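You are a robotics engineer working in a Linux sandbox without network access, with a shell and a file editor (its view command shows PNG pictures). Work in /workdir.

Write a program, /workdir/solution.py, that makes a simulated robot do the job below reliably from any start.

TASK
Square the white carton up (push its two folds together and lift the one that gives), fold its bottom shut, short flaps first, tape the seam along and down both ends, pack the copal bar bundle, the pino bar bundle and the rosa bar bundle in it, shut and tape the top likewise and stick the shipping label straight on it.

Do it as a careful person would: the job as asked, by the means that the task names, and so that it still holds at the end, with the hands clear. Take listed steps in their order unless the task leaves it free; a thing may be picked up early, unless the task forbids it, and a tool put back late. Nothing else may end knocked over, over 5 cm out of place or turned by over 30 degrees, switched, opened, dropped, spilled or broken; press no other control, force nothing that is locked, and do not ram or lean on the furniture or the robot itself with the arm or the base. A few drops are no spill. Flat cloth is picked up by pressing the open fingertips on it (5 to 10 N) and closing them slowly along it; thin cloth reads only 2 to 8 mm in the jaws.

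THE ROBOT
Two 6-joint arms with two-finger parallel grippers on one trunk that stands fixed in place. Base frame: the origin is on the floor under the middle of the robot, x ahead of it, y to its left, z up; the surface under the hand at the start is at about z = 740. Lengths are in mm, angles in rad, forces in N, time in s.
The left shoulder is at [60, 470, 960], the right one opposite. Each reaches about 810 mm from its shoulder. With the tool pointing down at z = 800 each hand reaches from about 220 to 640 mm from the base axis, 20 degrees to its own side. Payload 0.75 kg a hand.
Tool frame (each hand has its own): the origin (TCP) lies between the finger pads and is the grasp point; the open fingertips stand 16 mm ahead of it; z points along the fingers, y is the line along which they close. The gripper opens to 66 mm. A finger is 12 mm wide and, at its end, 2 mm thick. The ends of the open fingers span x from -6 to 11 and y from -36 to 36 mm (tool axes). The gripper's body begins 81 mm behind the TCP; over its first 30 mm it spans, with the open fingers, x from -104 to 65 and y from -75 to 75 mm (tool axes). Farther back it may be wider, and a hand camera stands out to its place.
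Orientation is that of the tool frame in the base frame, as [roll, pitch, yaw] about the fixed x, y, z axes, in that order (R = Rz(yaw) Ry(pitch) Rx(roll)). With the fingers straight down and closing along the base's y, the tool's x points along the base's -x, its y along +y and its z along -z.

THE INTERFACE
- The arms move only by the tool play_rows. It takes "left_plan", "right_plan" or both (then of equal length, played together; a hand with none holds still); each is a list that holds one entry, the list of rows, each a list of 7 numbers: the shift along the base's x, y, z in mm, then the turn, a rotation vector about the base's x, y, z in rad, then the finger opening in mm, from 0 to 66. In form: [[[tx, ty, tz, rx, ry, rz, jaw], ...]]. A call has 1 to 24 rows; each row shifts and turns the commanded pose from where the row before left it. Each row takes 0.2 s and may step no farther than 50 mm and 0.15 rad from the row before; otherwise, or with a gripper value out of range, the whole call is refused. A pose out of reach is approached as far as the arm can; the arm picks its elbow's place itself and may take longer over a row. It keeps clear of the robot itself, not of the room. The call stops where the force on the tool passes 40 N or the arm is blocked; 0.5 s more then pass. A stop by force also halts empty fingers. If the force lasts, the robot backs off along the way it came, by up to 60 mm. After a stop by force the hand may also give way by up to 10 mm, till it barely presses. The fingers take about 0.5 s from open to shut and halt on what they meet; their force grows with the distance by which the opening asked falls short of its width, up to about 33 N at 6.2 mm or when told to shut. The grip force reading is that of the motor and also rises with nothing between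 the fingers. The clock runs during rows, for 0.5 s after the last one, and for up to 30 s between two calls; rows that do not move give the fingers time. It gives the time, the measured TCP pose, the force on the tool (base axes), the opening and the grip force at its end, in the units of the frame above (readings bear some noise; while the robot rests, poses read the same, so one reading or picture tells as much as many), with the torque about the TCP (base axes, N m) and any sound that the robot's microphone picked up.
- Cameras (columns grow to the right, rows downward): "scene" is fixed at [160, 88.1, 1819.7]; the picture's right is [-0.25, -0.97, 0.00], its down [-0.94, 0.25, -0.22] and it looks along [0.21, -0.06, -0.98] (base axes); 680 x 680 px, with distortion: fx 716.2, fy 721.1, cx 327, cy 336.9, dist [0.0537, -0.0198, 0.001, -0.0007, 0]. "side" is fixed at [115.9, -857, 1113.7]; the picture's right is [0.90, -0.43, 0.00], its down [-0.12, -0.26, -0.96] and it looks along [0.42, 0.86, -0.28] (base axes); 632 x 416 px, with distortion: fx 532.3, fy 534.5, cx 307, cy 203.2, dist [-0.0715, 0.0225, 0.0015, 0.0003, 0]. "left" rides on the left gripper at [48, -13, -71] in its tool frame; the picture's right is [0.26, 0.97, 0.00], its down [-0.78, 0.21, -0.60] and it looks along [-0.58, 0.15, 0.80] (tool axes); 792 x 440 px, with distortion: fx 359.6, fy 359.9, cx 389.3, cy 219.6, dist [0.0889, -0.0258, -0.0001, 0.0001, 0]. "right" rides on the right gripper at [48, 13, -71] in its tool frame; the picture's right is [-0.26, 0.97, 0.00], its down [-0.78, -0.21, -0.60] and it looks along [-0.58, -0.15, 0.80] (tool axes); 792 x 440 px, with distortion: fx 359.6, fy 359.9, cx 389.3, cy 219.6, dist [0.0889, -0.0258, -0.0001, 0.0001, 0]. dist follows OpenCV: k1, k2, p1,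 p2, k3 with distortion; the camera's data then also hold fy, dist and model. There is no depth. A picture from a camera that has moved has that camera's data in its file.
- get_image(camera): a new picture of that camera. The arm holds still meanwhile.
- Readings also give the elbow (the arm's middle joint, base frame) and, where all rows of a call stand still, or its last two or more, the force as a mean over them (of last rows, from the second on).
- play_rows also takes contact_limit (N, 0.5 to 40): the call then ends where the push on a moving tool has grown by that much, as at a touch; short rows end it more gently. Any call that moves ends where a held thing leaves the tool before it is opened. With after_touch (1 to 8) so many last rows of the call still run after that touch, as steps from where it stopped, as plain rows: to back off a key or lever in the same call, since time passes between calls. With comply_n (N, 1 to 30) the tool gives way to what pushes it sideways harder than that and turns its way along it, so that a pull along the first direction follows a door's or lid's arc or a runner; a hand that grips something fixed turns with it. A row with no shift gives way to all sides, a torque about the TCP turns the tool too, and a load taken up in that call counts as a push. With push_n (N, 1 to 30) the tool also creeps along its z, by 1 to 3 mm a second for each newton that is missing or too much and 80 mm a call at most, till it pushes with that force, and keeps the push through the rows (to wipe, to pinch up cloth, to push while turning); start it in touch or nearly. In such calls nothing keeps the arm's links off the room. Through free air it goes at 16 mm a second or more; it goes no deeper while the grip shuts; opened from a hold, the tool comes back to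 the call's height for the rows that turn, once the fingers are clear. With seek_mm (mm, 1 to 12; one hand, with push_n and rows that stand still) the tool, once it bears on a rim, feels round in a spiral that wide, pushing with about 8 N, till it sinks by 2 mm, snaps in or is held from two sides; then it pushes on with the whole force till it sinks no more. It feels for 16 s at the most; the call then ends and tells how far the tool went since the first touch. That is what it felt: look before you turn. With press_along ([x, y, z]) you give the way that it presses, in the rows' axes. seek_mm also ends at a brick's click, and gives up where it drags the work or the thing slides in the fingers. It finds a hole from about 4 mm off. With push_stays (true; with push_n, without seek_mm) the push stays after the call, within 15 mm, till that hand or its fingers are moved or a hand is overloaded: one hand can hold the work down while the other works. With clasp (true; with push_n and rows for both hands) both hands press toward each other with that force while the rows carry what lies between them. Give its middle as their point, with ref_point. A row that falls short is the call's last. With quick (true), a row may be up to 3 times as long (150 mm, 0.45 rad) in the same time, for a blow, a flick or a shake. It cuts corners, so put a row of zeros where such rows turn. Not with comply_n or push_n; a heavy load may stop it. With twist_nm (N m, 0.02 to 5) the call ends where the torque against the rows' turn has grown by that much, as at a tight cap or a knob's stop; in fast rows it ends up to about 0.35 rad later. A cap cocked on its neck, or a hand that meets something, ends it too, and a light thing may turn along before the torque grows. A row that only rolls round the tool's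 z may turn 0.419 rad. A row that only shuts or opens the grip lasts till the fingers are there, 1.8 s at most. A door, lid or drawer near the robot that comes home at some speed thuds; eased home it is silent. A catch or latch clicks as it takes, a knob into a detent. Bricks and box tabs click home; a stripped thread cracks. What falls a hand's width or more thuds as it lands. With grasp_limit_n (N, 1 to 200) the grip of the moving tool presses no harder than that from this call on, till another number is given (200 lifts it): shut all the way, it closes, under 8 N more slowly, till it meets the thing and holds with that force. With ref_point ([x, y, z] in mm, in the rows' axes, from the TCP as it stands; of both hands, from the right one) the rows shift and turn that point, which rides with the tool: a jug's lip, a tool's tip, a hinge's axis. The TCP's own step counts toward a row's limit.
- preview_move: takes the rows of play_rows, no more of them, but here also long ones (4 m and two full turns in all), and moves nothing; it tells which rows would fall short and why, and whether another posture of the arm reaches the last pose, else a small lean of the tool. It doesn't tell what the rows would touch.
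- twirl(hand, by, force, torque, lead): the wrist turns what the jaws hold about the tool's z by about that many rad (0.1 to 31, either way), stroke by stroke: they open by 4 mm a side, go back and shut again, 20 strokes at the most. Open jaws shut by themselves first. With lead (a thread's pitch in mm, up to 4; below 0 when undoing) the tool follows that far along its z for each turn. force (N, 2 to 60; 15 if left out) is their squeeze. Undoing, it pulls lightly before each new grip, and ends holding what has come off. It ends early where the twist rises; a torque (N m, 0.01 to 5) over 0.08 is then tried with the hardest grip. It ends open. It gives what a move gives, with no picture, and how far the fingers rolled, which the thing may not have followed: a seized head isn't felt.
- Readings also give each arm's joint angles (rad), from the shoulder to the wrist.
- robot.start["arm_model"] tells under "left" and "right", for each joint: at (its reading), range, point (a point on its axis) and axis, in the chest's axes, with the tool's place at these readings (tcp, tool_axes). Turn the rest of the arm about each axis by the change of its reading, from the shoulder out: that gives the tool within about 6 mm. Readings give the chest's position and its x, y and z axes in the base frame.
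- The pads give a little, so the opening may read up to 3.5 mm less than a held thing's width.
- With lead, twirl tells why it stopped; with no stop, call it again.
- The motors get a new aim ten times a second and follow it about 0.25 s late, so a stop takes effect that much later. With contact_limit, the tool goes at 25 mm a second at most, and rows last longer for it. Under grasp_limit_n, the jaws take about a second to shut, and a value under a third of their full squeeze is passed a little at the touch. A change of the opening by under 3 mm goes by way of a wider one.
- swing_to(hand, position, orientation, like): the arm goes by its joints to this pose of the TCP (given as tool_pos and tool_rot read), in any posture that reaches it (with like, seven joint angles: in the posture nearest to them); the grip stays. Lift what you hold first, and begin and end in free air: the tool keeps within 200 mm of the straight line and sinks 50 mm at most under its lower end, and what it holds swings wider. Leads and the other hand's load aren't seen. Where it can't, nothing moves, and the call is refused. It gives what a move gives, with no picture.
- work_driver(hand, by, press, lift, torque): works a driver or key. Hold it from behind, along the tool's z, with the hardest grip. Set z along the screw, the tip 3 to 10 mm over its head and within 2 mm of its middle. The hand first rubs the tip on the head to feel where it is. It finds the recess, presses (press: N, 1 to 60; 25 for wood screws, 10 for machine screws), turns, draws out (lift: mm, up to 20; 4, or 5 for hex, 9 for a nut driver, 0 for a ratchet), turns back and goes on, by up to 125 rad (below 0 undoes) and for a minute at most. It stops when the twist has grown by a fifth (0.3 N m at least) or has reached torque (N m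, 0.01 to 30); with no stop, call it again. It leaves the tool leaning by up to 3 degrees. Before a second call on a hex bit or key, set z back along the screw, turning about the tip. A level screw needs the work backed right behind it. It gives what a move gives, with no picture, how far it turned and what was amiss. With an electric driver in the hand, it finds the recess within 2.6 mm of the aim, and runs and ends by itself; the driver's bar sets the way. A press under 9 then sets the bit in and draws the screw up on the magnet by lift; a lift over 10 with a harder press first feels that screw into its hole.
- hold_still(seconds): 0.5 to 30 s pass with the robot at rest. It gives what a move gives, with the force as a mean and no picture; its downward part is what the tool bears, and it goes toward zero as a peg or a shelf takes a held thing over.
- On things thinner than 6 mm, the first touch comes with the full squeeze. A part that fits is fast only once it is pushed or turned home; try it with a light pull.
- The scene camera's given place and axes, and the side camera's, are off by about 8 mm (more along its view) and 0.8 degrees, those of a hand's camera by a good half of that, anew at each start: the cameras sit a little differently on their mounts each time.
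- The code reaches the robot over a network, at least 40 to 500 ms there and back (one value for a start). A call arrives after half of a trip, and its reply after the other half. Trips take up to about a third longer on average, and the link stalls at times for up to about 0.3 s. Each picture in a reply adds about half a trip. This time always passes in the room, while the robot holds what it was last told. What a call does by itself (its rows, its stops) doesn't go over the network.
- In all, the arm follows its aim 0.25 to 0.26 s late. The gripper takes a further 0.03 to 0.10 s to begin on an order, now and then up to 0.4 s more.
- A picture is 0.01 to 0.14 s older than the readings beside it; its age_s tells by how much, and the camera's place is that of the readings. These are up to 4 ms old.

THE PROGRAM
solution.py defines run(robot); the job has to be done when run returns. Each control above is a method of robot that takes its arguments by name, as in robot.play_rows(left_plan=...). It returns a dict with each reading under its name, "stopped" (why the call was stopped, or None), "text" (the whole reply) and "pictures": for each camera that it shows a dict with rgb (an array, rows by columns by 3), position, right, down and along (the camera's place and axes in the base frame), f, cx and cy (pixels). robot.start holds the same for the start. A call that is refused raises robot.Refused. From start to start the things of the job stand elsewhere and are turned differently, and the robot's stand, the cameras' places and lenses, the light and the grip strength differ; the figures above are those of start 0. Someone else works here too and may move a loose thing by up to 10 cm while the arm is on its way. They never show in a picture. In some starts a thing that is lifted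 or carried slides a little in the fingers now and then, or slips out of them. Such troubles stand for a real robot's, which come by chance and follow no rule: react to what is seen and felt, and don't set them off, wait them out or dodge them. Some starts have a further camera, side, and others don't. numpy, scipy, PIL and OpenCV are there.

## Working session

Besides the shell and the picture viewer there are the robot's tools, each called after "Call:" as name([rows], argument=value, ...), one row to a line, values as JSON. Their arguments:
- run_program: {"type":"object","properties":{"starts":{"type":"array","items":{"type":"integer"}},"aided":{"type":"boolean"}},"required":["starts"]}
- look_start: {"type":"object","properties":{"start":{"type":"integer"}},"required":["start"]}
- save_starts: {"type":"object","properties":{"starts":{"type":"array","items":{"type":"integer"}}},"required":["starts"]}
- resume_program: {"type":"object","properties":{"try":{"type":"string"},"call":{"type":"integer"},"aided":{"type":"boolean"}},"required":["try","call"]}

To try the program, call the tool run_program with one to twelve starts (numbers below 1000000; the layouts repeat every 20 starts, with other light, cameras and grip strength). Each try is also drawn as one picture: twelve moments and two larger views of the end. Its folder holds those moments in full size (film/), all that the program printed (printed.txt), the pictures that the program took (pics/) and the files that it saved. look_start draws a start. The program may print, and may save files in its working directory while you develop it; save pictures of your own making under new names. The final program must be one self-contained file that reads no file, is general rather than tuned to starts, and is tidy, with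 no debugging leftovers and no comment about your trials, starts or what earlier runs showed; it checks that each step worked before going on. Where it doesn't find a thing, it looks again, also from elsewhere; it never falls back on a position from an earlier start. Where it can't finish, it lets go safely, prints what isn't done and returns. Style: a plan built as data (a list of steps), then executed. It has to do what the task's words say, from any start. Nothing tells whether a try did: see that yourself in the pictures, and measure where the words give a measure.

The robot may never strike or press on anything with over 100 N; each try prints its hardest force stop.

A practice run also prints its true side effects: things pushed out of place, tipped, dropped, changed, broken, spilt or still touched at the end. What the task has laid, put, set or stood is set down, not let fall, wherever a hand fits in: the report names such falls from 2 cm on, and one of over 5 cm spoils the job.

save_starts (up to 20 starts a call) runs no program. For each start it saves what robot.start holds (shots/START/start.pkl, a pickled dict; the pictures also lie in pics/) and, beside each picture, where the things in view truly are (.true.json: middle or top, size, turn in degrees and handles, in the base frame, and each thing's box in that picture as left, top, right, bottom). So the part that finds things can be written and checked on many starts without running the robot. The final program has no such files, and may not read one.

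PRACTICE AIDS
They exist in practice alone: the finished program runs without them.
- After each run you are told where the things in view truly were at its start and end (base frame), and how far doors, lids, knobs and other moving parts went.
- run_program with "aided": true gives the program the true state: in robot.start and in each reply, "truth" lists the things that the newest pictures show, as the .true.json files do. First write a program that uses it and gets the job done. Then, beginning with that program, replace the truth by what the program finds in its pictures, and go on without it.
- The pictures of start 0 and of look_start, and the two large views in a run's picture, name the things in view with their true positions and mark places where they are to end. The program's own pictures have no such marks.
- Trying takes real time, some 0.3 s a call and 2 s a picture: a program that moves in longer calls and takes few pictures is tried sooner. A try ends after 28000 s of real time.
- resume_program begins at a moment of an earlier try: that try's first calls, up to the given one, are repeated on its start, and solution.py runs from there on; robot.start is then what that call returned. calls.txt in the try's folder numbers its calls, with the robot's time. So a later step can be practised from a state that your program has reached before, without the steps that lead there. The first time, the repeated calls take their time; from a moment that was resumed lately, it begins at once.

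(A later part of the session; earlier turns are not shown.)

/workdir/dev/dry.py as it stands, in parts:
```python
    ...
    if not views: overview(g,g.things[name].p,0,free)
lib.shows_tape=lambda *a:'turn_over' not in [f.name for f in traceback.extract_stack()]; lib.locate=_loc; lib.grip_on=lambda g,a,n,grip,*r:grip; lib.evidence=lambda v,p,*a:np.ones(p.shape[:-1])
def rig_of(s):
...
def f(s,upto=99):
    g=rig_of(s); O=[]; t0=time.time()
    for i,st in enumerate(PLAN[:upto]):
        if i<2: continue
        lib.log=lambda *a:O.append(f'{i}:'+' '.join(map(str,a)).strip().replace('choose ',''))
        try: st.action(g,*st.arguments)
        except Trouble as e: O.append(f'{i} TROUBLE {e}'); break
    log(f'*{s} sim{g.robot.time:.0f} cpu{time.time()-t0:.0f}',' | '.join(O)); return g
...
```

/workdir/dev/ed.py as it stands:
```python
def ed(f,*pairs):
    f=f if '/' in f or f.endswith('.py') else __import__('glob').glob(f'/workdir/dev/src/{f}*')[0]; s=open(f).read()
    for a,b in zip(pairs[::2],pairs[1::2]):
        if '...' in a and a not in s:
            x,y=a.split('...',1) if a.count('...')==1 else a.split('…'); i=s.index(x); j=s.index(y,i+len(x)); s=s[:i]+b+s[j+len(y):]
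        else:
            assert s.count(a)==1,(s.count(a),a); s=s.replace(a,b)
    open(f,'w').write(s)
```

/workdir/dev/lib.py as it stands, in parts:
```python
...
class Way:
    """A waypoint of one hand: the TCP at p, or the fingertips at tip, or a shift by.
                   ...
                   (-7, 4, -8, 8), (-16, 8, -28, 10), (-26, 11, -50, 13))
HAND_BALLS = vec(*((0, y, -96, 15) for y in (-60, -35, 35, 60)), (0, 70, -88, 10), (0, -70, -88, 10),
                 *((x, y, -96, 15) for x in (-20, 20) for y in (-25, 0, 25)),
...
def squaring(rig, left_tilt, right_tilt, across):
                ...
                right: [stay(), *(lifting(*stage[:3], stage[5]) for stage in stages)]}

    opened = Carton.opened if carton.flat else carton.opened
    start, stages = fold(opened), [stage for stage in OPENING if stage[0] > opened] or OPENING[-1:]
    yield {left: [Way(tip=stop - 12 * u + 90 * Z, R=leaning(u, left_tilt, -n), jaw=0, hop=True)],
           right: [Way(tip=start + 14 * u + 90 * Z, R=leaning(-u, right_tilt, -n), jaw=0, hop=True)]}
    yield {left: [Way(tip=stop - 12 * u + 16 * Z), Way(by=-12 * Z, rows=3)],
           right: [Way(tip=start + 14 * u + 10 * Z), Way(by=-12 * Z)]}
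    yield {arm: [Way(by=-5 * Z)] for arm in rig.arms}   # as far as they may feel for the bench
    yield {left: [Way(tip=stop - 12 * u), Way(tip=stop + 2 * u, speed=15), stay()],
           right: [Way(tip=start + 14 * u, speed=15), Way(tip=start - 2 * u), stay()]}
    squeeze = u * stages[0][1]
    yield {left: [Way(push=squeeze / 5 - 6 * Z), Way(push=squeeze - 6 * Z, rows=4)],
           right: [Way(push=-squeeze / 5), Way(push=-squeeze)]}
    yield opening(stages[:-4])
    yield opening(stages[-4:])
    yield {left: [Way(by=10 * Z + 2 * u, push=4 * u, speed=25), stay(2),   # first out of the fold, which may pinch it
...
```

```bash
cd /workdir/dev; cat src/70_plan*; cat src/30_rig*
```

```text
# ---------------------------------------------------------------- where the carton is worked on

class Station:
    """A kind of work on the carton: about where the arms do it best, and the motions that it takes."""

    offsets = vec(mixes((0, 18, -18, 36, -36, 55), (0, -18, 18, -36, 36, -60, -90), (0, -6, 6, -12, 12)))

    def __init__(self, usual, motions, drifts=()):
        self.usual, self.motions = vec(usual), motions
        self.drifts = drifts   # degrees by which the carton may turn during the work

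    def margin(self, rig, mover, place, enough):
        def rooms():
            yield there.carton.foot[0] - rig.bench_front - 40
            yield clearance(there.carton, rig.blocks("carton") + [STAND]) - 5
            for motion, *arguments in self.motions(there):
                yield motion.room(there, *arguments, enough=enough)
            for drift in self.drifts:
                turned = rig.supposing(rig.carton.placed(*place + drift * Z))
                spare = motion.room(turned, *arguments, enough=min(enough, 20 * enough) - AMPLE) + AMPLE
                yield max(spare, spare / 20)
            if mover:
                yield mover.room(rig, place, enough=enough - 5) + 5

        there = rig.supposing(rig.carton.placed(*place))
        return least(rooms(), enough)

    def best_place(self, rig, mover=None):
        """The place with the most room, among those that the mover can bring the carton to, and that room."""
        return best(functools.partial(self.margin, rig, mover), self.usual + self.offsets, -4)


SQUARING = Station((395, -100, -84), lambda rig: [(squaring,), (upending, TAPING.usual)])
TAPING = Station((355, -150, -40), lambda rig: [(short_folding,), (long_folding,), (taping,)], (-5, 3))
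TURNING = Station((350, -110, -62), lambda rig: [(turning,)])
PACKING = Station((347, -100, -62), lambda rig: [(parting,), *((spreading, arm) for arm in rig.arms),
                                                 *((fetching, name, slot(rig, name))
                                                   for name in BUNDLES if name in rig.things)])
LABELLING = Station((368, -135, -55), lambda rig: [(labelling,)])


def bring(rig, station):
    """Move the carton, unless it is square and there is room for the work where it is."""
    miss = np.zeros(3)
    for attempt in range(3):
        carton = rig.carton
        room = station.margin(rig, None, carton.place, -4)
        square = not carton.stands or abs(carton.opened - 90) < (5, 6, 7)[attempt]
        if square and room > (4, 1, -3)[attempt] or carton.opened > 60 and not carton.stands:
            return
        mover = dragging if not carton.stands else carrying if np.abs(carton.folds[SHORT]).max() < 35 else clasping
        place, more = station.best_place(rig, mover)
        if square and room > max(more - 3, -3):
            return
        check(more > -3, "there is no room for the carton")
        check(attempt < 2, "the carton does not stay where it is put")
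        if attempt and mover.room(rig, place + miss) > 0:
            place = place + miss
        rig.go(*approach(rig, "carton", mover, place))
        locate(rig, "carton")
        miss = np.clip(place - rig.carton.place, -5, 5)


# ---------------------------------------------------------------- the plan

class Step:
    """What is to be done, how, and how many steps before it are to be done again if it fails."""

    def __init__(self, title, action, *arguments, back=0):
        self.title, self.action, self.arguments, self.back = title, action, arguments, back


def shutting(end):
    return [Step(f"place the carton to shut its {end}", bring, TAPING),
            Step(f"fold the short {end} flaps", fold_short_flaps, back=1),
            Step(f"fold the long {end} flaps", fold_long_flaps, back=2),
            Step(f"take the tape gun for the {end}", take_gun, back=1),
            Step(f"tape the {end}", tape_seam, back=4),
            Step(f"lay the tape gun back after the {end}", return_gun),
            Step(f"check the tape on the {end}", check_tape, back=6)]


PLAN = [Step("calibrate the arms and cameras", calibrate),
        Step("find the things", survey, back=1),
        *(Step(f"lay the {name} bundle aside", make_room, name) for name in BUNDLES[::-1]),
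        Step("place the flat carton", bring, SQUARING),
        Step("square the carton", square_up, back=1),
        Step("stand the carton bottom up", stand_up),
        *shutting("bottom"),
        Step("place the carton to turn it over", bring, TURNING),
        Step("turn the carton over", turn_over),
        Step("place the carton to pack it", bring, PACKING),
        Step("spread the long top flaps", spread_long_flaps, back=1),
        Step("pack the copal bundle", pack, "copal"),
        Step("pack the pino bundle", pack, "pino"),
        Step("part the packed bundles", part_bundles),
        Step("pack the rosa bundle", pack, "rosa"),
        *shutting("top"),
        Step("place the carton to label it", bring, LABELLING),
        Step("stick the label on", stick_label)]
TRIES = 4


def let_go(rig):
    """Lay down what the hands hold, and take them clear."""
    for arm in rig.arms:
        if arm.width < 10:
            arm.carried = 0.0, Z
        rig.go({arm: [Way(jaw=None if arm.carried[0] else min(arm.width + 10, 66), rows=3),
                      Way(*within_reach(arm, arm.goal[0] + 30 * Z - 30 * arm.goal[1][:, 2], arm.goal[1]), speed=60)]},
               grasp_limit_n=200)
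    return_gun(rig)
    rig.park(*rig.arms)


def attempt(rig, title, action, *arguments):
    try:
        action(rig, *arguments)
    except Trouble as trouble:
        print(f"Could not {title}: {trouble}.")
        return False
    return True


def recover(rig):
    any(attempt(rig, "take the hands clear", let_go) for _ in range(TRIES))
    if rig.bare is not None:
        attempt(rig, "find the carton again", locate, "carton")


def execute(rig, index=0):
    failures = collections.Counter()
    while index < len(PLAN):
        step = PLAN[index]
        if attempt(rig, step.title, step.action, *step.arguments):
            index += 1
            continue
        recover(rig)
        failures[step] += 1
        if failures[step] == TRIES:
            print("Not done: " + "; ".join(step.title for step in PLAN[index:]) + ".")
            return
        index -= step.back
    if attempt(rig, "take the hands clear", let_go):
        print("The carton is packed, taped and labelled.")


def run(robot):
    execute(Rig(robot))
# ---------------------------------------------------------------- the robot

NO_PUSH = np.zeros(3)
CALL_ROWS = 24


class Way:
    """A waypoint of one hand: the TCP at p, or the fingertips at tip, or a shift by.

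    Turn and jaw stay as they are if left out; the push ends unless it is given again.
    The hand goes there in a straight line, or with hop by any route through free air.
    leaves is a thing that the hand acts on, as it is meant to be by then.
    """

    def __init__(self, p=None, R=None, jaw=None, tip=None, by=None, push=NO_PUSH,
                 rows=1, speed=150, hop=False, leaves=None):
        self.p, self.R, self.jaw, self.tip, self.by, self.push = p, R, jaw, tip, by, push
        self.rows, self.speed, self.hop, self.leaves = rows, speed, hop, leaves

    def after(self, p, R, jaw, push=NO_PUSH):
        R = R if self.R is None else self.R
        if self.p is not None:
            p = self.p
        if self.tip is not None:
            p = self.tip - TIP * R[:, 2]
        if self.by is not None:
            p = p + self.by
        return p, R, jaw if self.jaw is None else self.jaw, push if self.push is None else self.push


def stay(rows=1, jaw=None, leaves=None):
    return Way(jaw=jaw, push=None, rows=rows, speed=np.inf, leaves=leaves)


class Rig:
    """The robot, moved and read in true coordinates, and what it knows of the bench."""

    def __init__(self, robot):
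        self.robot = robot
        self.left, self.right = self.arms = Arm("left", 1), Arm("right", -1)
        self.fixed_cameras = [c for c in ("scene", "side") if c in robot.start["pictures"]]
        self.camera_errors, self.whites = {}, {}
        self.origin = np.zeros(3)   # where the origin of the robot's readings lies
        self.album = []             # the views taken for the calibration
        self.things = {}            # by name, as they should be by now
        self.last_seen = {}
        self.heard = ""
        self.bare = None            # which cells of BENCH_GRID were bare bench at first
        self.take(robot.start)
        self.rest_here()

    @property
    def carton(self):
        return self.things["carton"]

    @property
    def bench_front(self):
        return BENCH_GRID[np.argmax(self.bare.sum(1) > 60), 0, 0]

    def is_bare(self, points):
        cells = np.rint((points - BENCH_GRID[0, 0]) / CELL).astype(int)[:, :2]
        return self.bare[tuple(np.clip(cells, 0, vec(self.bare.shape) - 1).astype(int).T)].mean() > 0.95

    def other(self, arm):
        return self.right if arm is self.left else self.left

    def note(self, thing):
        self.things[thing.name] = thing
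        return thing

    def supposing(self, thing):
        return changed(self, things={**self.things, thing.name: thing})

    def blocks(self, *but):
        """All that stands on the bench, but for the named things."""
        return [block for name, thing in self.things.items() if name not in but for block in thing.blocks()]

    def shift_origin(self, shift):
        self.origin = self.origin + shift
        for arm in self.arms:
            arm.shoulder = arm.shoulder + shift
            arm.aim, arm.goal = ((p + shift, R) for p, R in (arm.aim, arm.goal))

    def take(self, reply):
        self.heard += str(reply.get("heard", ""))
        for arm in self.arms:
            R = Rotation.from_euler("xyz", reply[arm.name + "_tool_rot"]).as_matrix()
            arm.read = arm.ik(self.origin + reply[arm.name + "_tool_pos"], R)
            arm.width = reply[arm.name + "_gripper_width"]
            arm.force = vec(reply[arm.name + "_wrist_force"])

    def rest_here(self):
        self.unsure = {arm.name for arm in self.arms}
        for arm in self.arms:
            arm.aim, arm.goal, arm.push = arm.fk(arm.read), arm.pose, NO_PUSH

    def call(self, control, **arguments):
        try:
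            reply = getattr(self.robot, control)(**arguments)
        except self.robot.Refused as refusal:
            self.rest_here()
            raise Trouble(f"a move was refused ({refusal})") from refusal
        self.take(reply)
        if reply.get("stopped") or any("out of reach" in key for key in reply):
            self.rest_here()
            raise Trouble(f"a move was cut short ({reply['stopped'] or 'out of reach'})")

    def look(self, camera):
        picture = self.robot.get_image(camera=camera)["pictures"][camera]
        view = View(camera, picture, self.arms, self.origin).correct(self.camera_errors.get(camera, np.zeros(6)))
        return view.develop(self.whites[camera]) if self.whites else view

    def glance(self, *arms):
        """New pictures from the fixed cameras and from these hands."""
        self.call("hold_still", seconds=0.5)
        return [self.look(camera) for camera in (*self.fixed_cameras, *(arm.name for arm in arms))]

    def swing(self, arm, p, R):
        """Go to a pose by an absolute command, which also makes the aim known."""
        arm.aim = arm.aim_for(p, R, NO_PUSH)
        self.call("swing_to", hand=arm.name, position=(arm.aim[0] - self.origin).tolist(),
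                  orientation=Rotation.from_matrix(arm.aim[1]).as_euler("xyz").tolist(),
                  like=np.insert(arm.ik(*arm.aim), 2, 0).tolist())
        self.unsure.discard(arm.name)

    def play(self, paths, **options):
        """Follow {arm: [(p, R, jaw, push), ...]}, one entry a row."""
        for arm, path in paths.items():
            if min(arm.slack(*station[:2]) for station in path) < min(-4, arm.slack(*arm.goal) - 1):
                raise Trouble(f"the {arm.name} hand cannot reach there")
        rows = []
        for stations in zip(*paths.values()):
            steps = []
            for arm, (p, R, jaw, push) in zip(paths, stations):
                old, arm.aim, arm.jaw = arm.aim, arm.aim_for(p, R, push), jaw
                steps.append(np.r_[arm.aim[0] - old[0], rotvec(arm.aim[1] @ old[1].T), jaw])
            steps = vec(steps)
            parts = int(max(norm(steps[:, :3]).max() / 49, norm(steps[:, 3:6]).max() / 0.148)) + 1
            steps[:, :6] /= parts
            rows += [steps] * parts
        for first in range(0, len(rows), CALL_ROWS):
            plans = {arm.name + "_plan": [vec(rows[first:first + CALL_ROWS])[:, k].tolist()]
                     for k, arm in enumerate(paths)}
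            self.call("play_rows", **plans, **options)

    def follow(self, legs, **options):
        """Move through [{arm: Way}, ...] in straight lines."""
        paths = {arm: [(*arm.goal, arm.jaw, arm.push)] for arm in legs[0]}
        for leg in legs:
            ends = [(paths[arm][-1], way.after(*paths[arm][-1])) for arm, way in leg.items()]
            count = max(max(way.rows, int(np.ceil(stride(a, b) / (0.2 * way.speed) - 1e-6)))
                        for way, (a, b) in zip(leg.values(), ends))
            for path, (a, b) in zip(paths.values(), ends):
                path += [(a[0] + t * (b[0] - a[0]), spin(t * rotvec(b[1] @ a[1].T)) @ a[1],
                          b[2], a[3] + t * (b[3] - a[3])) for t in fractions(count)]
        self.play({arm: path[1:] for arm, path in paths.items()}, **options)

    def travel(self, leg):
        """Move to {arm: Way} through free air, by the plainest route that keeps clear."""
        routes, cargo = {}, {}
        for arm, way in leg.items():
            p, R, jaw, _ = way.after(*arm.goal, arm.jaw)
            routes[arm] = detours(arm, p, R, jaw, 250 if way.leaves else 500)
            if way.leaves:
                cargo[arm] = (way.leaves.points(30) - p) @ R
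        blocks = self.blocks(*(way.leaves.name for way in leg.values() if way.leaves))

        def timed(waiting, *picks):
            moves = {arm: routes[arm][pick] for arm, pick in zip(routes, picks)}
            if waiting:
                moves[waiting] = [stay()] * len(moves[self.other(waiting)]) + moves[waiting]
            return moves

        def margin(option, _):
            moves = timed(*option)
            return passage({arm: [stay()] + moves.get(arm, []) for arm in self.arms}, blocks, cargo)

        orders = (None, *leg) if len(leg) > 1 else (None,)
        options = mixes(orders, *(range(len(route)) for route in routes.values()))
        self.go(timed(*choose("move the hands", margin, options)))
        for arm in leg:
            if arm.name in self.unsure or norm(arm.pose[0] - arm.goal[0]) > 9:
                self.swing(arm, *arm.goal)

    def go(self, *phases, **options):
        """Move through phases of the form {arm: [Way, ...]}, the hands in step."""
        for phase in phases:
            legs = [dict(zip(phase, ways)) for ways in itertools.zip_longest(*phase.values(), fillvalue=stay())]
            for hops, some in itertools.groupby(legs, lambda leg: any(way.hop for way in leg.values())):
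                some = list(some)
                if hops:
                    for leg in some:
                        self.travel({arm: way for arm, way in leg.items() if way.hop})
                else:
                    self.follow(some, **options)
                self.things.update({way.leaves.name: way.leaves for leg in some for way in leg.values() if way.leaves})

    def park(self, *arms):
        arms = [arm for arm in arms if norm(arm.goal[0] - parked(arm)[0]) > 20]
        self.go({arm: [Way(*parked(arm), hop=True)] for arm in arms})

    def trim(self, arm, height):
        """Bring the fingertips as near to a height as the joints' friction lets them come."""
        for _ in range(4):
            if abs(height - arm.tip[2]) > 0.7:
                self.go({arm: [Way(by=0.7 * (height - arm.tip[2]) * Z)]})

    def feel_down(self):
        """Lower the hands bit by bit till they rest on the bench; give their tips' heights over it."""
        free = {arm: arm.force[2] for arm in self.arms}
        for _ in range(7):
            self.go({arm: [Way(by=-1.5 * Z)] for arm in free})
            free = {arm: min(force, arm.force[2]) for arm, force in free.items() if arm.force[2] < force + 4.5}
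        return {arm: np.clip(arm.tip[2] - TABLE, -4, 3) for arm in self.arms}
```

```bash
cd /workdir/dev; cat src/65_flaps*
```

```text
# ---------------------------------------------------------------- steps: the flaps

@Motion("spread a long flap", (30, 40, 48), (0, 25, -25, 50, 75), (0, 90, -90))
def spreading(rig, arm, tilt, swivel, roll):
    carton = rig.carton
    outward = carton.axes[2] * arm.side
    R = leaning(level(swivel) @ -outward, tilt, -Z * arm.side) @ level(roll)

    def at(angle, force=0, gap=6, up=0, **way):
        point, normal = carton.on_flap(outward, -angle, 48)
        return Way(tip=point - gap * normal + Z * up, R=R, jaw=0, push=normal * force, speed=80, **way)

    yield {arm: [at(0, 0, 28, 70, hop=True), at(0, 0, 28), at(0, 0, 14), at(20, 4, 9),
                 *(at(angle, 7) for angle in (40, 55, 70, 85, 98)), stay(8, leaves=carton.folded(LONG, -85)),
                 at(80, 3), at(60, 0, 15), at(60, 0, 15, 90, leaves=carton.folded(LONG, -49))]}


def spread_long_flaps(rig):
    """Bend the long flaps outward, so that the hand fits between them."""
    if rig.carton.folds[LONG].max() > -35:
        rig.go({arm: spreading.plan(rig, arm)[0][arm] for arm in rig.arms})
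        locate(rig, "carton")
    check(rig.carton.folds[LONG].max() < -35, "the long flaps do not stay apart")


@Motion("fold the short flaps", (25, 30), (10, 14, 18), (5, 10, 0))
def short_folding(rig, left_tilt, last_tilt, right_tilt):
    def route(arm):
        outward = -u * arm.side

        def at(angle, force=0, up=0, **way):
            depth = 21 if arm is rig.left else 36   # any deeper, the hand would meet the long flaps
            point, normal = carton.on_flap(outward, angle, depth / max(-cos(angle), depth / 47))
            R, push = leaning(-u, right_tilt, -n), -normal * force
            if arm is rig.left:   # its fingers' straight flank faces the flap
                R = leaning(u, np.interp(angle, (90, 138), (left_tilt, last_tilt)), -u)
                point += outward * 0.4 * up - 2 * normal - R[:, 0] * np.interp(angle, (40, 80), (-3, 8))
                push -= Z * max(force - 5, 0)
            return Way(tip=point + 4 * normal + Z * up, R=R, jaw=0, push=push, **way)

        begin = min(carton.fold(outward), 0) - 22
        return [at(begin, up=70, hop=True), at(begin),
                *(at(angle, min(5, angle / 12), speed=70) for angle in (0, 20, 40, 60, 75, 90, 105)),
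                at(120, 7, speed=70), at(138, 10, speed=40), at(155, 11, speed=30), stay(52),
                at(115, 2), at(90), at(90, up=110, leaves=carton.folded(SHORT, 88))]

    carton, (_, u, n) = rig.carton, rig.carton.axes
    yield {arm: route(arm) for arm in rig.arms}


def fold_short_flaps(rig):
    """Fold both short flaps far into the carton, so that they spring back to level."""
    if rig.carton.folds[LONG].max() < 25:
        rig.go(*short_folding.plan(rig))
        locate(rig, "carton")
        check(rig.carton.folds[SHORT].min() > 80, "the short flaps do not stay down")


@Motion("fold the long flaps", (-35, -25, -45), (30, 45, 15), (35, 42))
def long_folding(rig, left_swivel, right_swivel, tilt):
    carton, (_, u, n) = rig.carton, rig.carton.axes
    lean = level(left_swivel) @ u

    def at(arm, angle, force=0, up=0, out=0, roll=22, speed=60, **way):
        outward = n * arm.side
        point, normal = carton.on_flap(outward, angle, 47)
        thick = np.interp(angle, (0, 90), (1, 6.5) if arm is rig.left else (8, 4))
        tip = point - 20 * u + thick * normal + Z * up + outward * out
        if arm is rig.left:   # one finger folds; in the end the other holds the near flap too
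            R = turn(lean, -roll) @ leaning(lean, tilt, -Z)
            return Way(tip=tip - 28 * R[:, 1], R=R, jaw=54, push=-normal * force, speed=speed, **way)
        return Way(tip=tip, R=leaning(level(right_swivel) @ n, 35, Z), jaw=0, push=-normal * force, speed=speed, **way)

    def route(arm):
        rest = min(carton.fold(n * arm.side), 0)
        begin = rest - 20
        out = 30 * (begin < -35)
        return [at(arm, begin, 0, 85, out, hop=True), at(arm, begin, 0, 0, out, speed=150),
                at(arm, begin, speed=150),
                *(at(arm, angle, min(9, (angle - rest) / 8)) for angle in (rest, rest / 2, 0, 20, 40, 60, 75, 90, 90))]

    yield {arm: route(arm) for arm in rig.arms}
    yield {rig.left: [at(rig.left, 90, 7, roll=5, speed=80), at(rig.left, 90, 16, roll=0, speed=80),
                      stay(leaves=carton.folded(slice(4), 90))]}
    yield {rig.right: [Way(by=20 * Z - 20 * n), Way(by=70 * Z - 70 * n)]}


def fold_long_flaps(rig):
    """Fold both long flaps shut; the left hand goes on holding them."""
    rig.go(*long_folding.plan(rig))
    check(rig.left.tip[2] < TABLE + rig.carton.rim + 15, "the long flaps do not shut")
    locate(rig, "carton", free=[rig.right])
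    check(rig.carton.folds[LONG].min() > 78, "a long flap stands open")


# ---------------------------------------------------------------- steps: tape and label

SWIVELS = 0, -3, 3, -6, 6, -9, 9, -12, 12


def on_handle(gun, swivel):
    """Where the TCP and the tool are when they take the lying gun, and the direction to its head."""
    ahead = heading(gun.yaw + swivel)
    return gun.p + gun.R @ (40, 0, -1), frame(-Z, ahead), ahead


@Motion("take the tape gun", SWIVELS, (0.7, 0.4), touches=("gun",))
def gun_taking(rig, swivel, reach):
    p, R, ahead = on_handle(rig.things["gun"], swivel)
    yield {rig.right: [Way(p + 110 * Z, R, 50, hop=True)]}
    yield {rig.right: [Way(p + 15 * Z), Way(p, rows=3), stay()]}
    yield {rig.right: [stay(6, jaw=0)]}
    yield {rig.right: [*(Way(p + 200 * (Z * sin(a) + ahead * reach * (1 - cos(a))), speed=100)
                         for a in (15, 30, 45, 60)), Way(by=30 * Z, speed=100), stay(2)]}
    yield {rig.right: [stay(3), Way(p + 270 * Z)]}


def take_gun(rig):
    """Lift the gun in a light grip, so that it swings head down till its handle meets the hand."""
    arm, gun = rig.right, rig.things["gun"]
    down, shut, lift, tighten = approach(rig, "gun", gun_taking, free=[arm])
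    rig.go(down)
    rig.trim(arm, arm.goal[0][2] - TIP)
    rig.go(shut, grasp_limit_n=13)
    check(17 < arm.width < 26, "the gun is not in the hand")
    arm.carried = 3.5, (vec(105, 15, 0) - gun.hold[0]) @ gun.hold[1] + TIP * Z
    rig.go(lift)
    rig.go(tighten, grasp_limit_n=200)
    check(17 < arm.width < 26, "the gun is not in the hand")


@Motion("lay the tape gun back", SWIVELS, (1, 0.6))
def gun_laying(rig, swivel, reach):
    gun = rig.things["gun"]
    p, R, ahead = on_handle(gun, swivel)
    p = p - 8 * ahead
    yield {rig.right: [gun.held(p + 244 * Z + 80 * reach * ahead, R, gun.hold).brought(gun.hold, hop=True),
                       *(Way(p + 205 * (Z * sin(a) + ahead * reach * (1 - cos(a))) + Z * a / 2, speed=80)
                         for a in (55, 45, 35, 25, 15, 7, 0)), stay()]}
    yield {rig.right: [stay(4, jaw=50, leaves=gun), Way(by=120 * Z)]}


def return_gun(rig):
    arm, gun = rig.right, rig.things["gun"]
    if arm.carried[0]:
        lower, leave = gun_laying.plan(rig.supposing(gun.placed(*gun.home)))
        rig.go(lower)
        arm.carried = 0.0, Z
        rig.go(leave)
        locate(rig, "gun", rig.glance(arm), [arm])


# The roller's place along the seam and over the lid, the gun's lean, its push along and up, and the speed.
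STROKE_START = -150, 30, 5, 0, 0, 100
STROKE = ((STROKE_START, (-136, -48, -52, 0, 0, 100)),
          ((-115, -48, -52, 8, 0, 30), (-115, -12, -55, 8, 2, 25)),
          ((-115, 9, -55, 8, 2, 25), (-110, 20, -42, 5, 2, 30), (-101, 21, -28, 3, 1, 30), (-93, 18, -18, 2, 0, 30),
           (-93, 10, -15, 0, -7, 30), (-50, 10, -12, 3, -7, 40)),
          ((20, 10, -12, 2, -7, 50), (90, 8, 25, 2, -7, 50), (110, 8, 35, 2, -6, 25), (128, 8, 55, 0, 0, 30),
           (131, -11, 68, 0, 0, 30), (116, -11, 68, -8, 0, 25), (116, -35, 68, -8, -2, 25)),
          ((115, -42, 40, -5, 0, 40), (116, -42, 24, -4, 0, 40)),
          ((160, -30, 10, 0, 0, 80), (180, 55, 5, 0, 0, 100)))


@Motion("tape the seam", (0, 3, -3, 5, -5), (-60, -45), (48, 40))
def taping(rig, cant, swivel, tilt):
    carton, gun, (foot, u, n) = rig.carton, rig.things["gun"], rig.carton.axes
    lid = foot + Z * (carton.rim + 2)

    def at(along, up, lean, push, lift, _):
        R = turn(u, cant) @ frame(-n, u * sin(lean) - Z * cos(lean))
        there = changed(gun, p=lid - u * along + Z * up - R @ gun.roller, R=R)
        return there.brought(gun.hold, push=gun.firmness * (Z * lift - u * push), speed=240)

    def stretch(*stages):
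        route = []
        for a, b in zip(stages, stages[1:]):
            d = vec(b) - a
            count = int(max(norm(d[:2]) / (0.2 * b[5]), abs(d[2]) / 5, norm(d[3:5]) / 2)) + 1
            route += [at(*(a + t * d)) for t in fractions(count)]
        return {rig.right: route + [stay()]}

    beside = lid + 54 * n - 20 * u + 5 * Z
    stroke = [stretch(before[-1], *stages) for before, stages in zip([[STROKE_START], *STROKE], STROKE)]
    yield {rig.right: [changed(at(*STROKE_START), hop=True)]}
    yield from stroke[:3]
    yield {rig.left: [Way(tip=beside + 25 * Z, R=leaning(level(swivel) @ u, tilt, -Z), jaw=0, speed=90),
                      Way(tip=beside + 2 * Z, speed=90), Way(tip=beside, push=-20 * Z, rows=2, leaves=carton)]}
    yield from stroke[3:]


def press_harder(rig):
    gun = rig.things["gun"]
    rig.note(changed(gun, firmness=min(gun.firmness + 0.3, 1.6)))


def unrolls(rig, *phases):
    """Go through the phases; tell whether tape is heard to come off the roll."""
    rig.heard = ""
    rig.go(*phases)
    return "rip" in rig.heard


def tape_seam(rig):
    """Roll the tape up the right end, along the seam and down the left end, and cut it there."""
    (left, right), variant = rig.arms, taping.variant(rig)
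    rig.go(next(taping.phases(rig, *variant)), {left: [Way(push=-22 * Z)]})
    hold = grip_on(rig, right, "gun", Gun.hold, (5, 1, 5, 3, 4, 0.6), rig.arms)
    check(hold, "the gun does not hang as it should")
    rig.note(changed(rig.things["gun"], hold=hold))
    for _ in range(3):
        _, lower, stick, climb, *rest = taping.phases(rig, *variant)
        again = {right: [Way(by=15 * rig.carton.axes[1]), lower[right][-2]]}
        if unrolls(rig, again if right.push.any() else lower, stick):
            break
        press_harder(rig)
    check(unrolls(rig, climb), "the tape does not stick")
    gun = rig.things["gun"]
    if norm(gun.held(right.tip, right.pose[1], hold).nose - gun.nose) > 25:   # caught at the flaps' ends
        rig.go({right: [Way(by=25 * Z, speed=30), stay(), climb[right][-2]]})
    rig.go({left: [Way(by=25 * Z, speed=90)]}, *rest, {left: [Way(by=30 * Z), Way(by=60 * Z + 100 * Y)]})


def shows_tape(views, carton, point, normal):
    """Whether the carton's face is much less blue at a point than to its sides, in most views of it."""
    points, votes = point + np.outer((0, 42, -42), carton.axes[2]), 0
    for view in views:
        facing = unit(view.p - point) @ normal
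        if view.shows(points).all() and facing > 0.25:
            red, _, blue = view.colours(points).T
            blueness = blue / red
            votes += facing * (0.72 - blueness[0] / blueness[1:].max())
    return votes > 0


def check_tape(rig):
    foot, u, _ = rig.carton.axes
    rig.go({arm: viewing.plan(rig, arm, foot + Z * rig.carton.rim - u * arm.side * 70, swivel)[0][arm]
            for arm, swivel in zip(rig.arms, (15, -60))})
    views = locate(rig, "carton", rig.glance(*rig.arms))
    carton, (foot, u, _) = rig.carton, rig.carton.axes
    lid = foot + Z * (carton.rim + 2)
    spots = [(lid + u * along, Z) for along in range(-100, 101, 20)]
    spots += [(lid + out * (END + 2) - Z * down, out) for out in (u, -u) for down in (12, 30, 49)]
    if not all(shows_tape(views, carton, *spot) for spot in spots):
        press_harder(rig)
        raise Trouble("the tape has gaps")


def label_place(carton):
    """The label, as it is to lie on the front top flap."""
    foot, u, _ = carton.axes
    return Label("label", foot - carton.R[:, 2] * 30 + Z * (carton.rim + 2), frame(Z, u))


def label_laying(rig, grip):
    """Phases that lay the label on the carton, far edge first, and press it on."""
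    carton, (left, right), label = rig.carton, rig.arms, label_place(rig.carton)
    middle, u, flat = label.p, label.R[:, 0], label.gripped(grip)
    ahead = heading(yaw_of(flat.R[:, 2]))
    span = np.max((label.points(1000) - flat.tip) @ ahead)

    def arc(angle, up=0, **way):
        return Way(tip=flat.tip + span * (ahead * (1 - cos(angle)) + Z * sin(angle)) + Z * up, R=flat.R, **way)

    def over(along, up, force=0, **way):
        return Way(tip=middle + u * along + Z * up, R=leaning(-u, 12, -Z), jaw=30, push=-Z * force, speed=80, **way)

    yield {left: [arc(36, 55, hop=True), arc(36, 8), stay(2), *(arc(angle, speed=30) for angle in (34, 25, 15, 5))],
           right: [over(110, 70, hop=True)]}
    yield {right: [over(25, 25), over(25, 2), over(25, -1, 10), stay(2, leaves=carton)]}
    yield {left: [Way(by=4 * Z, jaw=8), stay(2), Way(by=4 * Z - 30 * ahead, speed=30),
                  Way(by=30 * Z - 30 * ahead, speed=60), Way(by=80 * Z + 100 * Y)]}
    yield {right: [way for along in (0, -20, -38, 38) for way in
                   (Way(by=12 * Z, speed=80), over(along, 10), over(along, -1, 10), stay(2))] + [Way(by=100 * Z)]}


@Motion("stick the label on", (0, -15, 15, -30, -45), (65, 58), (1, -1), touches=("feeder", "carton"))
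def labelling(rig, swivel, tilt, sense):
    label = rig.things["feeder"].label
    toward = heading(swivel)
    grip, back = (vec(-31, 0, 0), leaning(toward, tilt, np.cross(Z, toward) * sense)), -label.R @ toward
    yield {rig.left: [label.gripped(grip, 35 * back + 80 * Z, jaw=26, hop=True)]}
    yield {rig.left: [label.gripped(grip, 32 * back), label.gripped(grip, rows=4), stay(), stay(4, jaw=0),
                      Way(by=15 * Z + 5 * back, speed=30), Way(by=40 * Z + 30 * back, speed=40), Way(by=70 * Z)]}
    yield from label_laying(rig, grip)


def label_grip(rig, meant):
    """How the left hand holds the label, which hangs from it aslant; None if it is not seen there."""
    droop = turn(unit(np.cross(meant[1][:, 2], Z)), 35)
    seen = grip_on(rig.supposing(Label("label")), rig.left, "label", (meant[0], droop @ meant[1]),
                   (4, 4, 0.5, 2, 5, 4), rig.arms)
    return seen and (seen[0] * (1, 1, 0), level(yaw_of(seen[1][:, 2]) - yaw_of(meant[1][:, 2])) @ meant[1])


def stick_label(rig):
    rig.park(rig.right)
    take, carry, *_ = approach(rig, "feeder", labelling)
    meant = rig.things["feeder"].label.grip(take[rig.left][1].tip, take[rig.left][1].R)
    rig.go(take, {arm: route[:1] for arm, route in carry.items()})
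    label_grip(rig, meant)
    rig.go(*label_laying(rig, meant))
    views = locate(rig, "carton")
    over_tape = label_place(rig.carton).p + 15 * rig.carton.R[:, 2]
    check(not shows_tape(views, rig.carton, over_tape, Z), "the label is not on the carton")
```

```bash
cd /workdir/dev; export OMP_NUM_THREADS=1; python3 - <<'E'
from ed import ed
ed('35', ''' (0, 70, -88, 10), (0, -70, -88, 10),''','')
ed('60','''Way(by=-5 * Z)] for arm in rig.arms}   # as far as''','''Way(by=-11 * Z)] for arm in rig.arms}   # as far as''')
ed('dry.py',"""'turn_over' not in [f.name for f in traceback.extract_stack()]""","""not {'turn_over','stick_label'}&{f.name for f in traceback.extract_stack()}""")
E
./mk.py; time python3 dry.py 2>&1 | cut -c1-900
```

```text
23 06:44
*20 sim700 cpu11 4:lay [480 245 0] m10 0s | 5:work [359 -64 -78] m8 4s | 7:work [355 -150 -40] m14 0s | 8:work [355 -150 -40] m14 0s | 15:work [350 -110 -68] m11 0s | 16:work [347 -82 -74] m9 2s | 23:work [355 -150 -40] m14 0s
*22 sim667 cpu37 4:lay [300 335 0] m6 25s | 5:work [395 -160 -90] m13 3s | 7:work [355 -150 -40] m14 0s | 8:work [355 -150 -40] m14 0s | 15:work [350 -110 -62] m12 0s | 16:work [365 -82 -62] m9 1s | 23:work [355 -168 -46] m12 2s
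*21 sim636 cpu52 4:lay [480 260 25] m13 0s | 7:work [337 -150 -40] m13 4s | 8:work [337 -150 -40] m13 4s | 15:work [350 -110 -62] m12 0s | 16:work [365 -82 -62] m9 2s | 23:work [337 -186 -52] m9 38s
*23 sim717 cpu48 3:lay [500 275 0] m12 0s | 4:lay [480 350 0] m14 0s | 5:work [395 -136 -84] m11 1s | 7:work [337 -150 -40] m13 3s | 8:work [337 -150 -40] m13 4s | 15:work [350 -110 -62] m12 0s | 16:work [365 -64 -68] m9 2s | 23:work [337 -186 -52] m9 34s
*24 sim660 cpu46 3:lay [400 260 25] m11 0s | 4:lay [300 365 25] m14 0s | 7:work [337 -150 -40] m13 4s | 8:work [337 -150 -40] m13 4s | 15:work [350 -110 -62] m12 0s | 16:work [365 -82 -62] m9 1s | 23:work [337 -186 -52] m9 32s
*25 sim726 cpu10 3:lay [600 170 25] m19 0s | 4:lay [400 275 0] m12 0s | 5:work [395 -100 -84] m14 0s | 7:work [355 -150 -40] m14 0s | 8:work [355 -150 -40] m14 0s | 15:work [350 -110 -62] m12 0s | 16:work [347 -82 -62] m6 5s | 23:work [355 -150 -40] m14 0s
*26 sim703 cpu45 4:lay [300 305 0] m22 0s | 5:work [395 -64 -78] m11 2s | 7:work [355 -150 -40] m14 0s | 8:work [355 -150 -40] m14 0s | 15:work [350 -74 -62] m12 1s | 16:work [365 -82 -62] m9 1s | 23:work [337 -186 -52] m9 35s
*27 sim729 cpu42 3:lay [340 275 0] m15 0s | 4:lay [540 230 0] m11 0s | 5:work [395 -100 -78] m22 1s | 7:work [355 -150 -40] m14 0s | 8:work [355 -150 -40] m14 0s | 15:work [350 -110 -62] m12 0s | 16:work [365 -64 -68] m9 2s | 23:work [337 -186 -52] m9 35s
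*28 sim718 cpu7 3:lay [500 185 25] m13 0s | 4:lay [300 215 -90] m12 1s | 5:work [395 -100 -84] m13 0s | 7:work [355 -150 -40] m14 0s | 8:work [355 -150 -40] m14 0s | 15:work [350 -110 -62] m12 0s | 16:work [365 -64 -50] m9 2s | 23:work [355 -150 -40] m14 0s
*29 sim721 cpu9 3:lay [420 215 -25] m15 0s | 4:lay [620 155 0] m17 0s | 5:work [395 -100 -78] m14 1s | 7:work [355 -150 -40] m14 0s | 8:work [355 -150 -40] m14 0s | 15:work [350 -110 -62] m12 0s | 16:work [365 -64 -68] m9 2s | 23:work [355 -150 -46] m14 1s
*31 sim725 cpu9 2:lay [340 215 25] m11 0s | 3:lay [320 275 25] m11 0s | 5:work [377 -118 -78] m10 2s | 7:work [355 -150 -40] m14 0s | 8:work [355 -150 -40] m14 0s | 15:work [350 -110 -62] m12 0s | 16:work [365 -64 -68] m9 2s | 23:work [355 -150 -40] m14 0s
*32 sim757 cpu24 2:lay [380 200 -25] m42 0s | 3:lay [580 140 0] m12 1s | 4:lay [440 245 -25] m13 2s | 5:work [377 -190 -78] m13 10s | 7:work [355 -150 -40] m14 0s | 8:work [355 -150 -40] m14 0s | 15:work [350 -110 -62] m12 0s | 16:work [347 -82 -74] m9 2s | 23:work [355 -150 -40] m14 0s | 30:work [386 -117 -55] m-4 6s | 31:plan stick the label on (-45,65,1) m-1 l.t[273 -81 788][14,7]
*33 sim731 cpu11 3:lay [520 170 0] m13 0s | 4:lay [280 215 -90] m14 0s | 5:work [377 -136 -72] m12 5s | 7:work [355 -150 -40] m14 0s | 7:plan stand the carton up (15,25,-30,38) m1 thing | 8:work [355 -150 -40] m14 0s | 15:work [350 -110 -62] m12 0s | 16:work [365 -64 -68] m9 2s | 23:work [355 -150 -40] m14 0s
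*34 sim734 cpu41 2:lay [440 200 -50] m21 0s | 3:lay [300 200 -50] m17 0s | 4:lay [500 230 -50] m13 2s | 5:work [377 -100 -78] m10 1s | 7:work [355 -150 -40] m14 0s | 8:work [355 -150 -40] m14 0s | 15:work [350 -110 -62] m12 0s | 16:work [365 -64 -68] m9 2s | 23:work [337 -186 -52] m9 31s
*35 sim737 cpu9 3:lay [460 245 -90] m12 0s | 4:lay [320 350 25] m15 2s | 5:work [395 -100 -84] m11 0s | 7:work [355 -150 -40] m14 0s | 8:work [355 -150 -40] m14 0s | 15:work [350 -110 -62] m12 0s | 16:work [365 -64 -68] m9 2s | 23:work [355 -150 -40] m14 0s
*30 sim705 cpu134 4:lay [320 365 0] m22 0s | 5:work [377 -118 -84] m7 3s | 7:work [319 -168 -46] m6 27s | 8:work [319 -168 -46] m6 26s | 15:work [350 -110 -62] m12 0s | 16:work [365 -64 -68] m9 2s | 23:work [337 -186 -52] m-0 34s | 23:work [337 -186 -52] m-0 36s | 27:plan tape the seam (-5,-60,48) m3 thing
*37 sim642 cpu7 4:lay [580 350 0] m11 0s | 7:work [355 -150 -40] m14 0s | 8:work [355 -150 -40] m14 0s | 15:work [350 -110 -62] m12 0s | 16:work [365 -64 -68] m9 2s | 23:work [355 -150 -40] m14 0s
*36 sim722 cpu48 2:lay [360 215 0] m29 0s | 3:lay [360 290 0] m23 2s | 4:lay [580 215 0] m18 2s | 7:work [355 -150 -40] m14 0s | 8:work [355 -150 -40] m14 0s | 15:work [350 -110 -62] m12 0s | 16:work [365 -64 -68] m9 2s | 23:work [337 -186 -52] m10 37s
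*38 sim720 cpu51 3:lay [520 290 0] m11 0s | 4:lay [520 365 0] m20 1s | 5:work [395 -100 -84] m15 0s | 7:work [355 -150 -40] m14 0s | 8:work [355 -150 -40] m14 0s | 15:work [350 -110 -62] m12 0s | 16:work [347 -100 -68] m5 7s | 23:work [337 -186 -52] m10 38s
*39 sim739 cpu55 3:lay [420 215 -90] m12 0s | 4:lay [300 365 0] m11 1s | 5:work [395 -136 -84] m15 1s | 7:work [337 -150 -40] m13 3s | 8:work [337 -150 -40] m13 4s | 15:work [350 -110 -62] m12 0s | 16:work [365 -64 -62] m9 2s | 23:work [337 -186 -52] m9 39s | 23:plan carry the carton by its short flaps (45,0,1,-1) m4 l.reach[16]
real	5m55.577s
user	11m33.884s
sys	0m0.256s
```

```bash
cd /workdir/dev; export OMP_NUM_THREADS=1; ./mk.py help tries=3
```

```text
23 06:50
```

Call:
run_program(starts=[48,50,51,53,56,59,52,61,62,63,64,66], aided=true)

```text
start 48: the program ran to its end; ended at 826 s after 489 calls; force stops 0; side effects: order label is still touched; picture: runs/070_start48/film.png
truly, at the start (base frame, mm): white carton middle [410.0, -164.0, 742.0], turned -118.0 degrees; copal bar bundle middle [386.0, 20.0, 753.0], turned -86.0 degrees; white carton inside top [373.0, -145.0, 808.0], turned -118.0 degrees; pino bar bundle middle [423.0, 98.0, 753.0], turned -93.0 degrees; rosa bar bundle middle [419.0, 229.0, 753.0], turned 135.0 degrees; shipping label middle [614.0, 134.0, 815.0], turned -105.0 degrees; white carton left bottom flap middle [360.0, -93.0, 748.0], turned to 0.0 degrees (shut 90.0, open 0.0); white carton front bottom flap middle [338.0, -126.0, 742.0], turned to 0.0 degrees (shut 90.0, open 0.0); white carton back bottom flap middle [278.0, -241.0, 750.0], turned to 0.0 degrees (shut 90.0, open 0.0); white carton left wall middle [429.0, -129.0, 748.0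], turned to 2.0 degrees (shut 90.0, open 0.0); white carton right bottom flap middle [263.0, -279.0, 744.0], turned to -0.0 degrees (shut 90.0, open 0.0); white carton back wall middle [350.0, -279.0, 750.0], turned to 178.0 degrees (shut 90.0, open 0.0); label feeder middle [651.0, 125.0, 777.0], turned -105.0 degrees; white carton right wall middle [331.0, -315.0, 744.0], turned to 2.0 degrees (shut 90.0, open 0.0); white carton left top flap middle [497.0, -165.0, 748.0], turned to 0.0 degrees (shut 90.0, open 0.0); white carton front top flap middle [482.0, -202.0, 742.0], turned to 0.0 degrees (shut 90.0, open 0.0)
truly, at the end (base frame, mm): white carton middle [310.0, -206.0, 790.0], turned 138.0 degrees; shipping label middle [331.0, -182.0, 925.0], turned -133.0 degrees; white carton left top flap middle [406.0, -205.0, 834.0], turned to 90.0 degrees (shut 90.0, open 0.0); white carton front top flap middle [333.0, -181.0, 838.0], turned to 90.3 degrees (shut 90.0, open 0.0); white carton right top flap middle [300.0, -103.0, 833.0], turned to 91.1 degrees (shut 90.0, open 0.0); white carton back top flap middle [373.0, -127.0, 838.0], turned to 90.3 degrees (shut 90.0, open 0.0); white carton left wall middle [432.0, -226.0, 790.0], turned to 87.1 degrees (shut 90.0, open 0.0); white carton back wall middle [396.0, -103.0, 790.0], turned to 92.9 degrees (shut 90.0, open 0.0); red tape gun middle [472.0, -506.0, 769.0], turned 28.0 degrees; leaflet middle [757.0, -231.0, 873.0], turned -90.0 degrees
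truly, parts that move: white carton left bottom flap turns from 90 (shut) to 0 (open) degrees: 0 at the start, -0.9 to 146.2 on the way, 89.6 at the end; white carton front bottom flap turns from 90 (shut) to 0 (open) degrees: 0 at the start, 0 to 90.4 on the way, 90 at the end; white carton back bottom flap turns from 90 (shut) to 0 (open) degrees: 0 at the start, -0.5 to 90.4 on the way, 90 at the end; white carton left wall turns from 90 (shut) to 0 (open) degrees: 2 at the start, 2 to 135 on the way, 87.1 at the end; white carton right bottom flap turns from 90 (shut) to 0 (open) degrees: -0 at the start, -1.3 to 152.4 on the way, 89.7 at the end; white carton back wall turns from 90 (shut) to 0 (open) degrees: 178 at the start, 45 to 178 on the way, 92.9 at the end; white carton right wall turns from 90 (shut) to 0 (open) degrees: 2 at the start, 2 to 135 on the way, 87.1 at the end; white carton left top flap turns from 90 (shut) to 0 (open) degrees: 0 at the start, 0 to 146.6 on the way, 90 at the end

start 50: the program ran to its end; ended at 1120 s after 463 calls; force stops 0; side effects: none; picture: runs/070_start50/film.png
truly, at the start (base frame, mm): white carton middle [293.0, -84.0, 742.0], turned -73.0 degrees; copal bar bundle middle [321.0, 84.0, 753.0], turned -96.0 degrees; white carton inside top [253.0, -96.0, 808.0], turned -73.0 degrees; pino bar bundle middle [318.0, 175.0, 753.0], turned -91.0 degrees; rosa bar bundle middle [381.0, 285.0, 753.0], turned -94.0 degrees; shipping label middle [500.0, 154.0, 815.0], turned -76.0 degrees; white carton front top flap middle [371.0, -60.0, 742.0], turned to 0.0 degrees (shut 90.0, open 0.0); white carton left top flap middle [355.0, -23.0, 748.0], turned to 0.0 degrees (shut 90.0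, open 0.0); white carton left wall middle [281.0, -45.0, 748.0], turned to 2.0 degrees (shut 90.0, open 0.0); white carton back wall middle [330.0, -208.0, 750.0], turned to 178.0 degrees (shut 90.0, open 0.0); white carton back top flap middle [408.0, -184.0, 750.0], turned to 0.0 degrees (shut 90.0, open 0.0); white carton front bottom flap middle [215.0, -107.0, 742.0], turned to 0.0 degrees (shut 90.0, open 0.0); white carton left bottom flap middle [207.0, -68.0, 748.0], turned to 0.0 degrees (shut 90.0, open 0.0); white carton right top flap middle [416.0, -224.0, 744.0], turned to -0.0 degrees (shut 90.0, open 0.0); white carton back bottom flap middle [253.0, -231.0, 750.0], turned to 0.0 degrees (shut 90.0, open 0.0); leaflet middle [614.0, -179.0, 873.0], turned -89.0 degrees
truly, at the end (base frame, mm): white carton middle [287.0, -221.0, 790.0], turned 123.0 degrees; copal bar bundle middle [298.0, -204.0, 760.0], turned -147.0 degrees; white carton inside top [343.0, -185.0, 748.0], turned 123.0 degrees; pino bar bundle middle [378.0, -151.0, 760.0], turned -147.0 degrees; rosa bar bundle middle [337.0, -174.0, 760.0], turned -148.0 degrees; shipping label middle [500.0, 154.0, 815.0], turned -76.0 degrees; white carton front top flap middle [266.0, -234.0, 860.0], turned to -48.1 degrees (shut 90.0, open 0.0); white carton right top flap middle [303.0, -120.0, 833.0], turned to 91.9 degrees (shut 90.0, open 0.0); white carton back top flap middle [417.0, -131.0, 860.0], turned to -48.5 degrees (shut 90.0, open 0.0); white carton right wall middle [284.0, -92.0, 790.0], turned to 87.2 degrees (shut 90.0, open 0.0); white carton left top flap middle [380.0, -245.0, 835.0], turned to 88.8 degrees (shut 90.0, open 0.0); white carton back wall middle [396.0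, -144.0, 790.0], turned to 92.8 degrees (shut 90.0, open 0.0); white carton left wall middle [399.0, -272.0, 790.0], turned to 87.2 degrees (shut 90.0, open 0.0); white carton front bottom flap middle [315.0, -203.0, 742.0], turned to 90.0 degrees (shut 90.0, open 0.0); white carton left bottom flap middle [380.0, -245.0, 745.0], turned to 89.6 degrees (shut 90.0, open 0.0); white carton back bottom flap middle [368.0, -162.0, 742.0], turned to 90.0 degrees (shut 90.0, open 0.0)
truly, parts that move: white carton front top flap turns from 90 (shut) to 0 (open) degrees: 0 at the start, -78.9 to 2.1 on the way, -48.1 at the end; white carton left top flap turns from 90 (shut) to 0 (open) degrees: 0 at the start, 0 to 146.9 on the way, 88.8 at the end; white carton left wall turns from 90 (shut) to 0 (open) degrees: 2 at the start, 2 to 135 on the way, 87.2 at the end; white carton back wall turns from 90 (shut) to 0 (open) degrees: 178 at the start, 45 to 178 on the way, 92.8 at the end; white carton back top flap turns from 90 (shut) to 0 (open) degrees: 0 at the start, -78.3 to 0.6 on the way, -48.5 at the end; white carton front bottom flap turns from 90 (shut) to 0 (open) degrees: 0 at the start, 0 to 90.4 on the way, 90 at the end; white carton left bottom flap turns from 90 (shut) to 0 (open) degrees: 0 at the start, -0.3 to 146.5 on the way, 89.6 at the end; white carton right top flap turns from 90 (shut) to 0 (open) degrees: -0 at the start, -0 to 152 on the way, 91.9 at the end

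start 51: the program ran to its end; ended at 1347 s after 678 calls; force stops 0; side effects: none; picture: runs/070_start51/film.png
truly, at the start (base frame, mm): white carton middle [455.0, -188.0, 742.0], turned -84.0 degrees; copal bar bundle middle [458.0, 188.0, 753.0], turned 104.0 degrees; white carton inside top [413.0, -192.0, 808.0], turned -84.0 degrees; pino bar bundle middle [346.0, -4.0, 753.0], turned -91.0 degrees; rosa bar bundle middle [353.0, 75.0, 753.0], turned -87.0 degrees; shipping label middle [514.0, 32.0, 815.0], turned -95.0 degrees; white carton front bottom flap middle [374.0, -196.0, 742.0], turned to 0.0 degrees (shut 90.0, open 0.0); white carton left bottom flap middle [373.0, -156.0, 748.0], turned to 0.0 degrees (shut 90.0, open 0.0); white carton back bottom flap middle [388.0, -326.0, 750.0], turned to 0.0 degrees (shut 90.0, open 0.0); white carton left wall middle [450.0, -148.0, 748.0], turned to 2.0 degrees (shut 90.0, open 0.0); white carton back wall middle [469.0, -317.0, 750.0], turned to 178.0 degrees (shut 90.0, open 0.0); white carton right bottom flap middle [396.0, -365.0, 744.0], turned to -0.0 degrees (shut 90.0, open 0.0); white carton left top flap middle [527.0, -140.0, 748.0], turned to 0.0 degrees (shut 90.0, open 0.0); white carton front top flap middle [536.0, -179.0, 742.0], turned to 0.0 degrees (shut 90.0, open 0.0); white carton back top flap middle [549.0, -308.0, 750.0], turned to 0.0 degrees (shut 90.0, open 0.0); red tape gun middle [421.0, -509.0, 769.0], turned 6.0 degrees
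truly, at the end (base frame, mm): white carton middle [308.0, -199.0, 790.0], turned 138.0 degrees; pino bar bundle middle [378.0, -108.0, 760.0], turned -132.0 degrees; shipping label middle [514.0, 32.0, 815.0], turned -95.0 degrees; white carton right top flap middle [297.0, -97.0, 833.0], turned to 91.5 degrees (shut 90.0, open 0.0); white carton front top flap middle [331.0, -174.0, 838.0], turned to 90.3 degrees (shut 90.0, open 0.0); white carton back top flap middle [371.0, -121.0, 838.0], turned to 90.3 degrees (shut 90.0, open 0.0); white carton right wall middle [272.0, -76.0, 790.0], turned to 87.1 degrees (shut 90.0, open 0.0); white carton left top flap middle [404.0, -198.0, 834.0], turned to 90.0 degrees (shut 90.0, open 0.0); white carton back wall middle [393.0, -96.0, 790.0], turned to 92.9 degrees (shut 90.0, open 0.0); white carton left wall middle [430.0, -219.0, 790.0], turned to 87.1 degrees (shut 90.0, open 0.0); white carton front bottom flap middle [331.0, -174.0, 742.0], turned to 90.0 degrees (shut 90.0, open 0.0); label feeder middle [552.0, 28.0, 777.0], turned -95.0 degrees; red tape gun middle [417.0, -513.0, 769.0], turned 6.0 degrees
truly, parts that move: white carton front bottom flap turns from 90 (shut) to 0 (open) degrees: 0 at the start, -1.5 to 90.4 on the way, 90 at the end; white carton left bottom flap turns from 90 (shut) to 0 (open) degrees: 0 at the start, -0.1 to 147.3 on the way, 89.6 at the end; white carton back bottom flap turns from 90 (shut) to 0 (open) degrees: 0 at the start, -0.3 to 90.4 on the way, 90 at the end; white carton left wall turns from 90 (shut) to 0 (open) degrees: 2 at the start, 2 to 135 on the way, 87.1 at the end; white carton back wall turns from 90 (shut) to 0 (open) degrees: 178 at the start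, 45 to 178 on the way, 92.9 at the end; white carton right bottom flap turns from 90 (shut) to 0 (open) degrees: -0 at the start, -1.1 to 152.3 on the way, 89.7 at the end; white carton left top flap turns from 90 (shut) to 0 (open) degrees: 0 at the start, 0 to 147.2 on the way, 90 at the end; white carton front top flap turns from 90 (shut) to 0 (open) degrees: 0 at the start, -76.7 to 90.4 on the way, 90.3 at the end

start 53: the program ran to its end; ended at 464 s after 294 calls; force stops 0; side effects: none; picture: runs/070_start53/film.png
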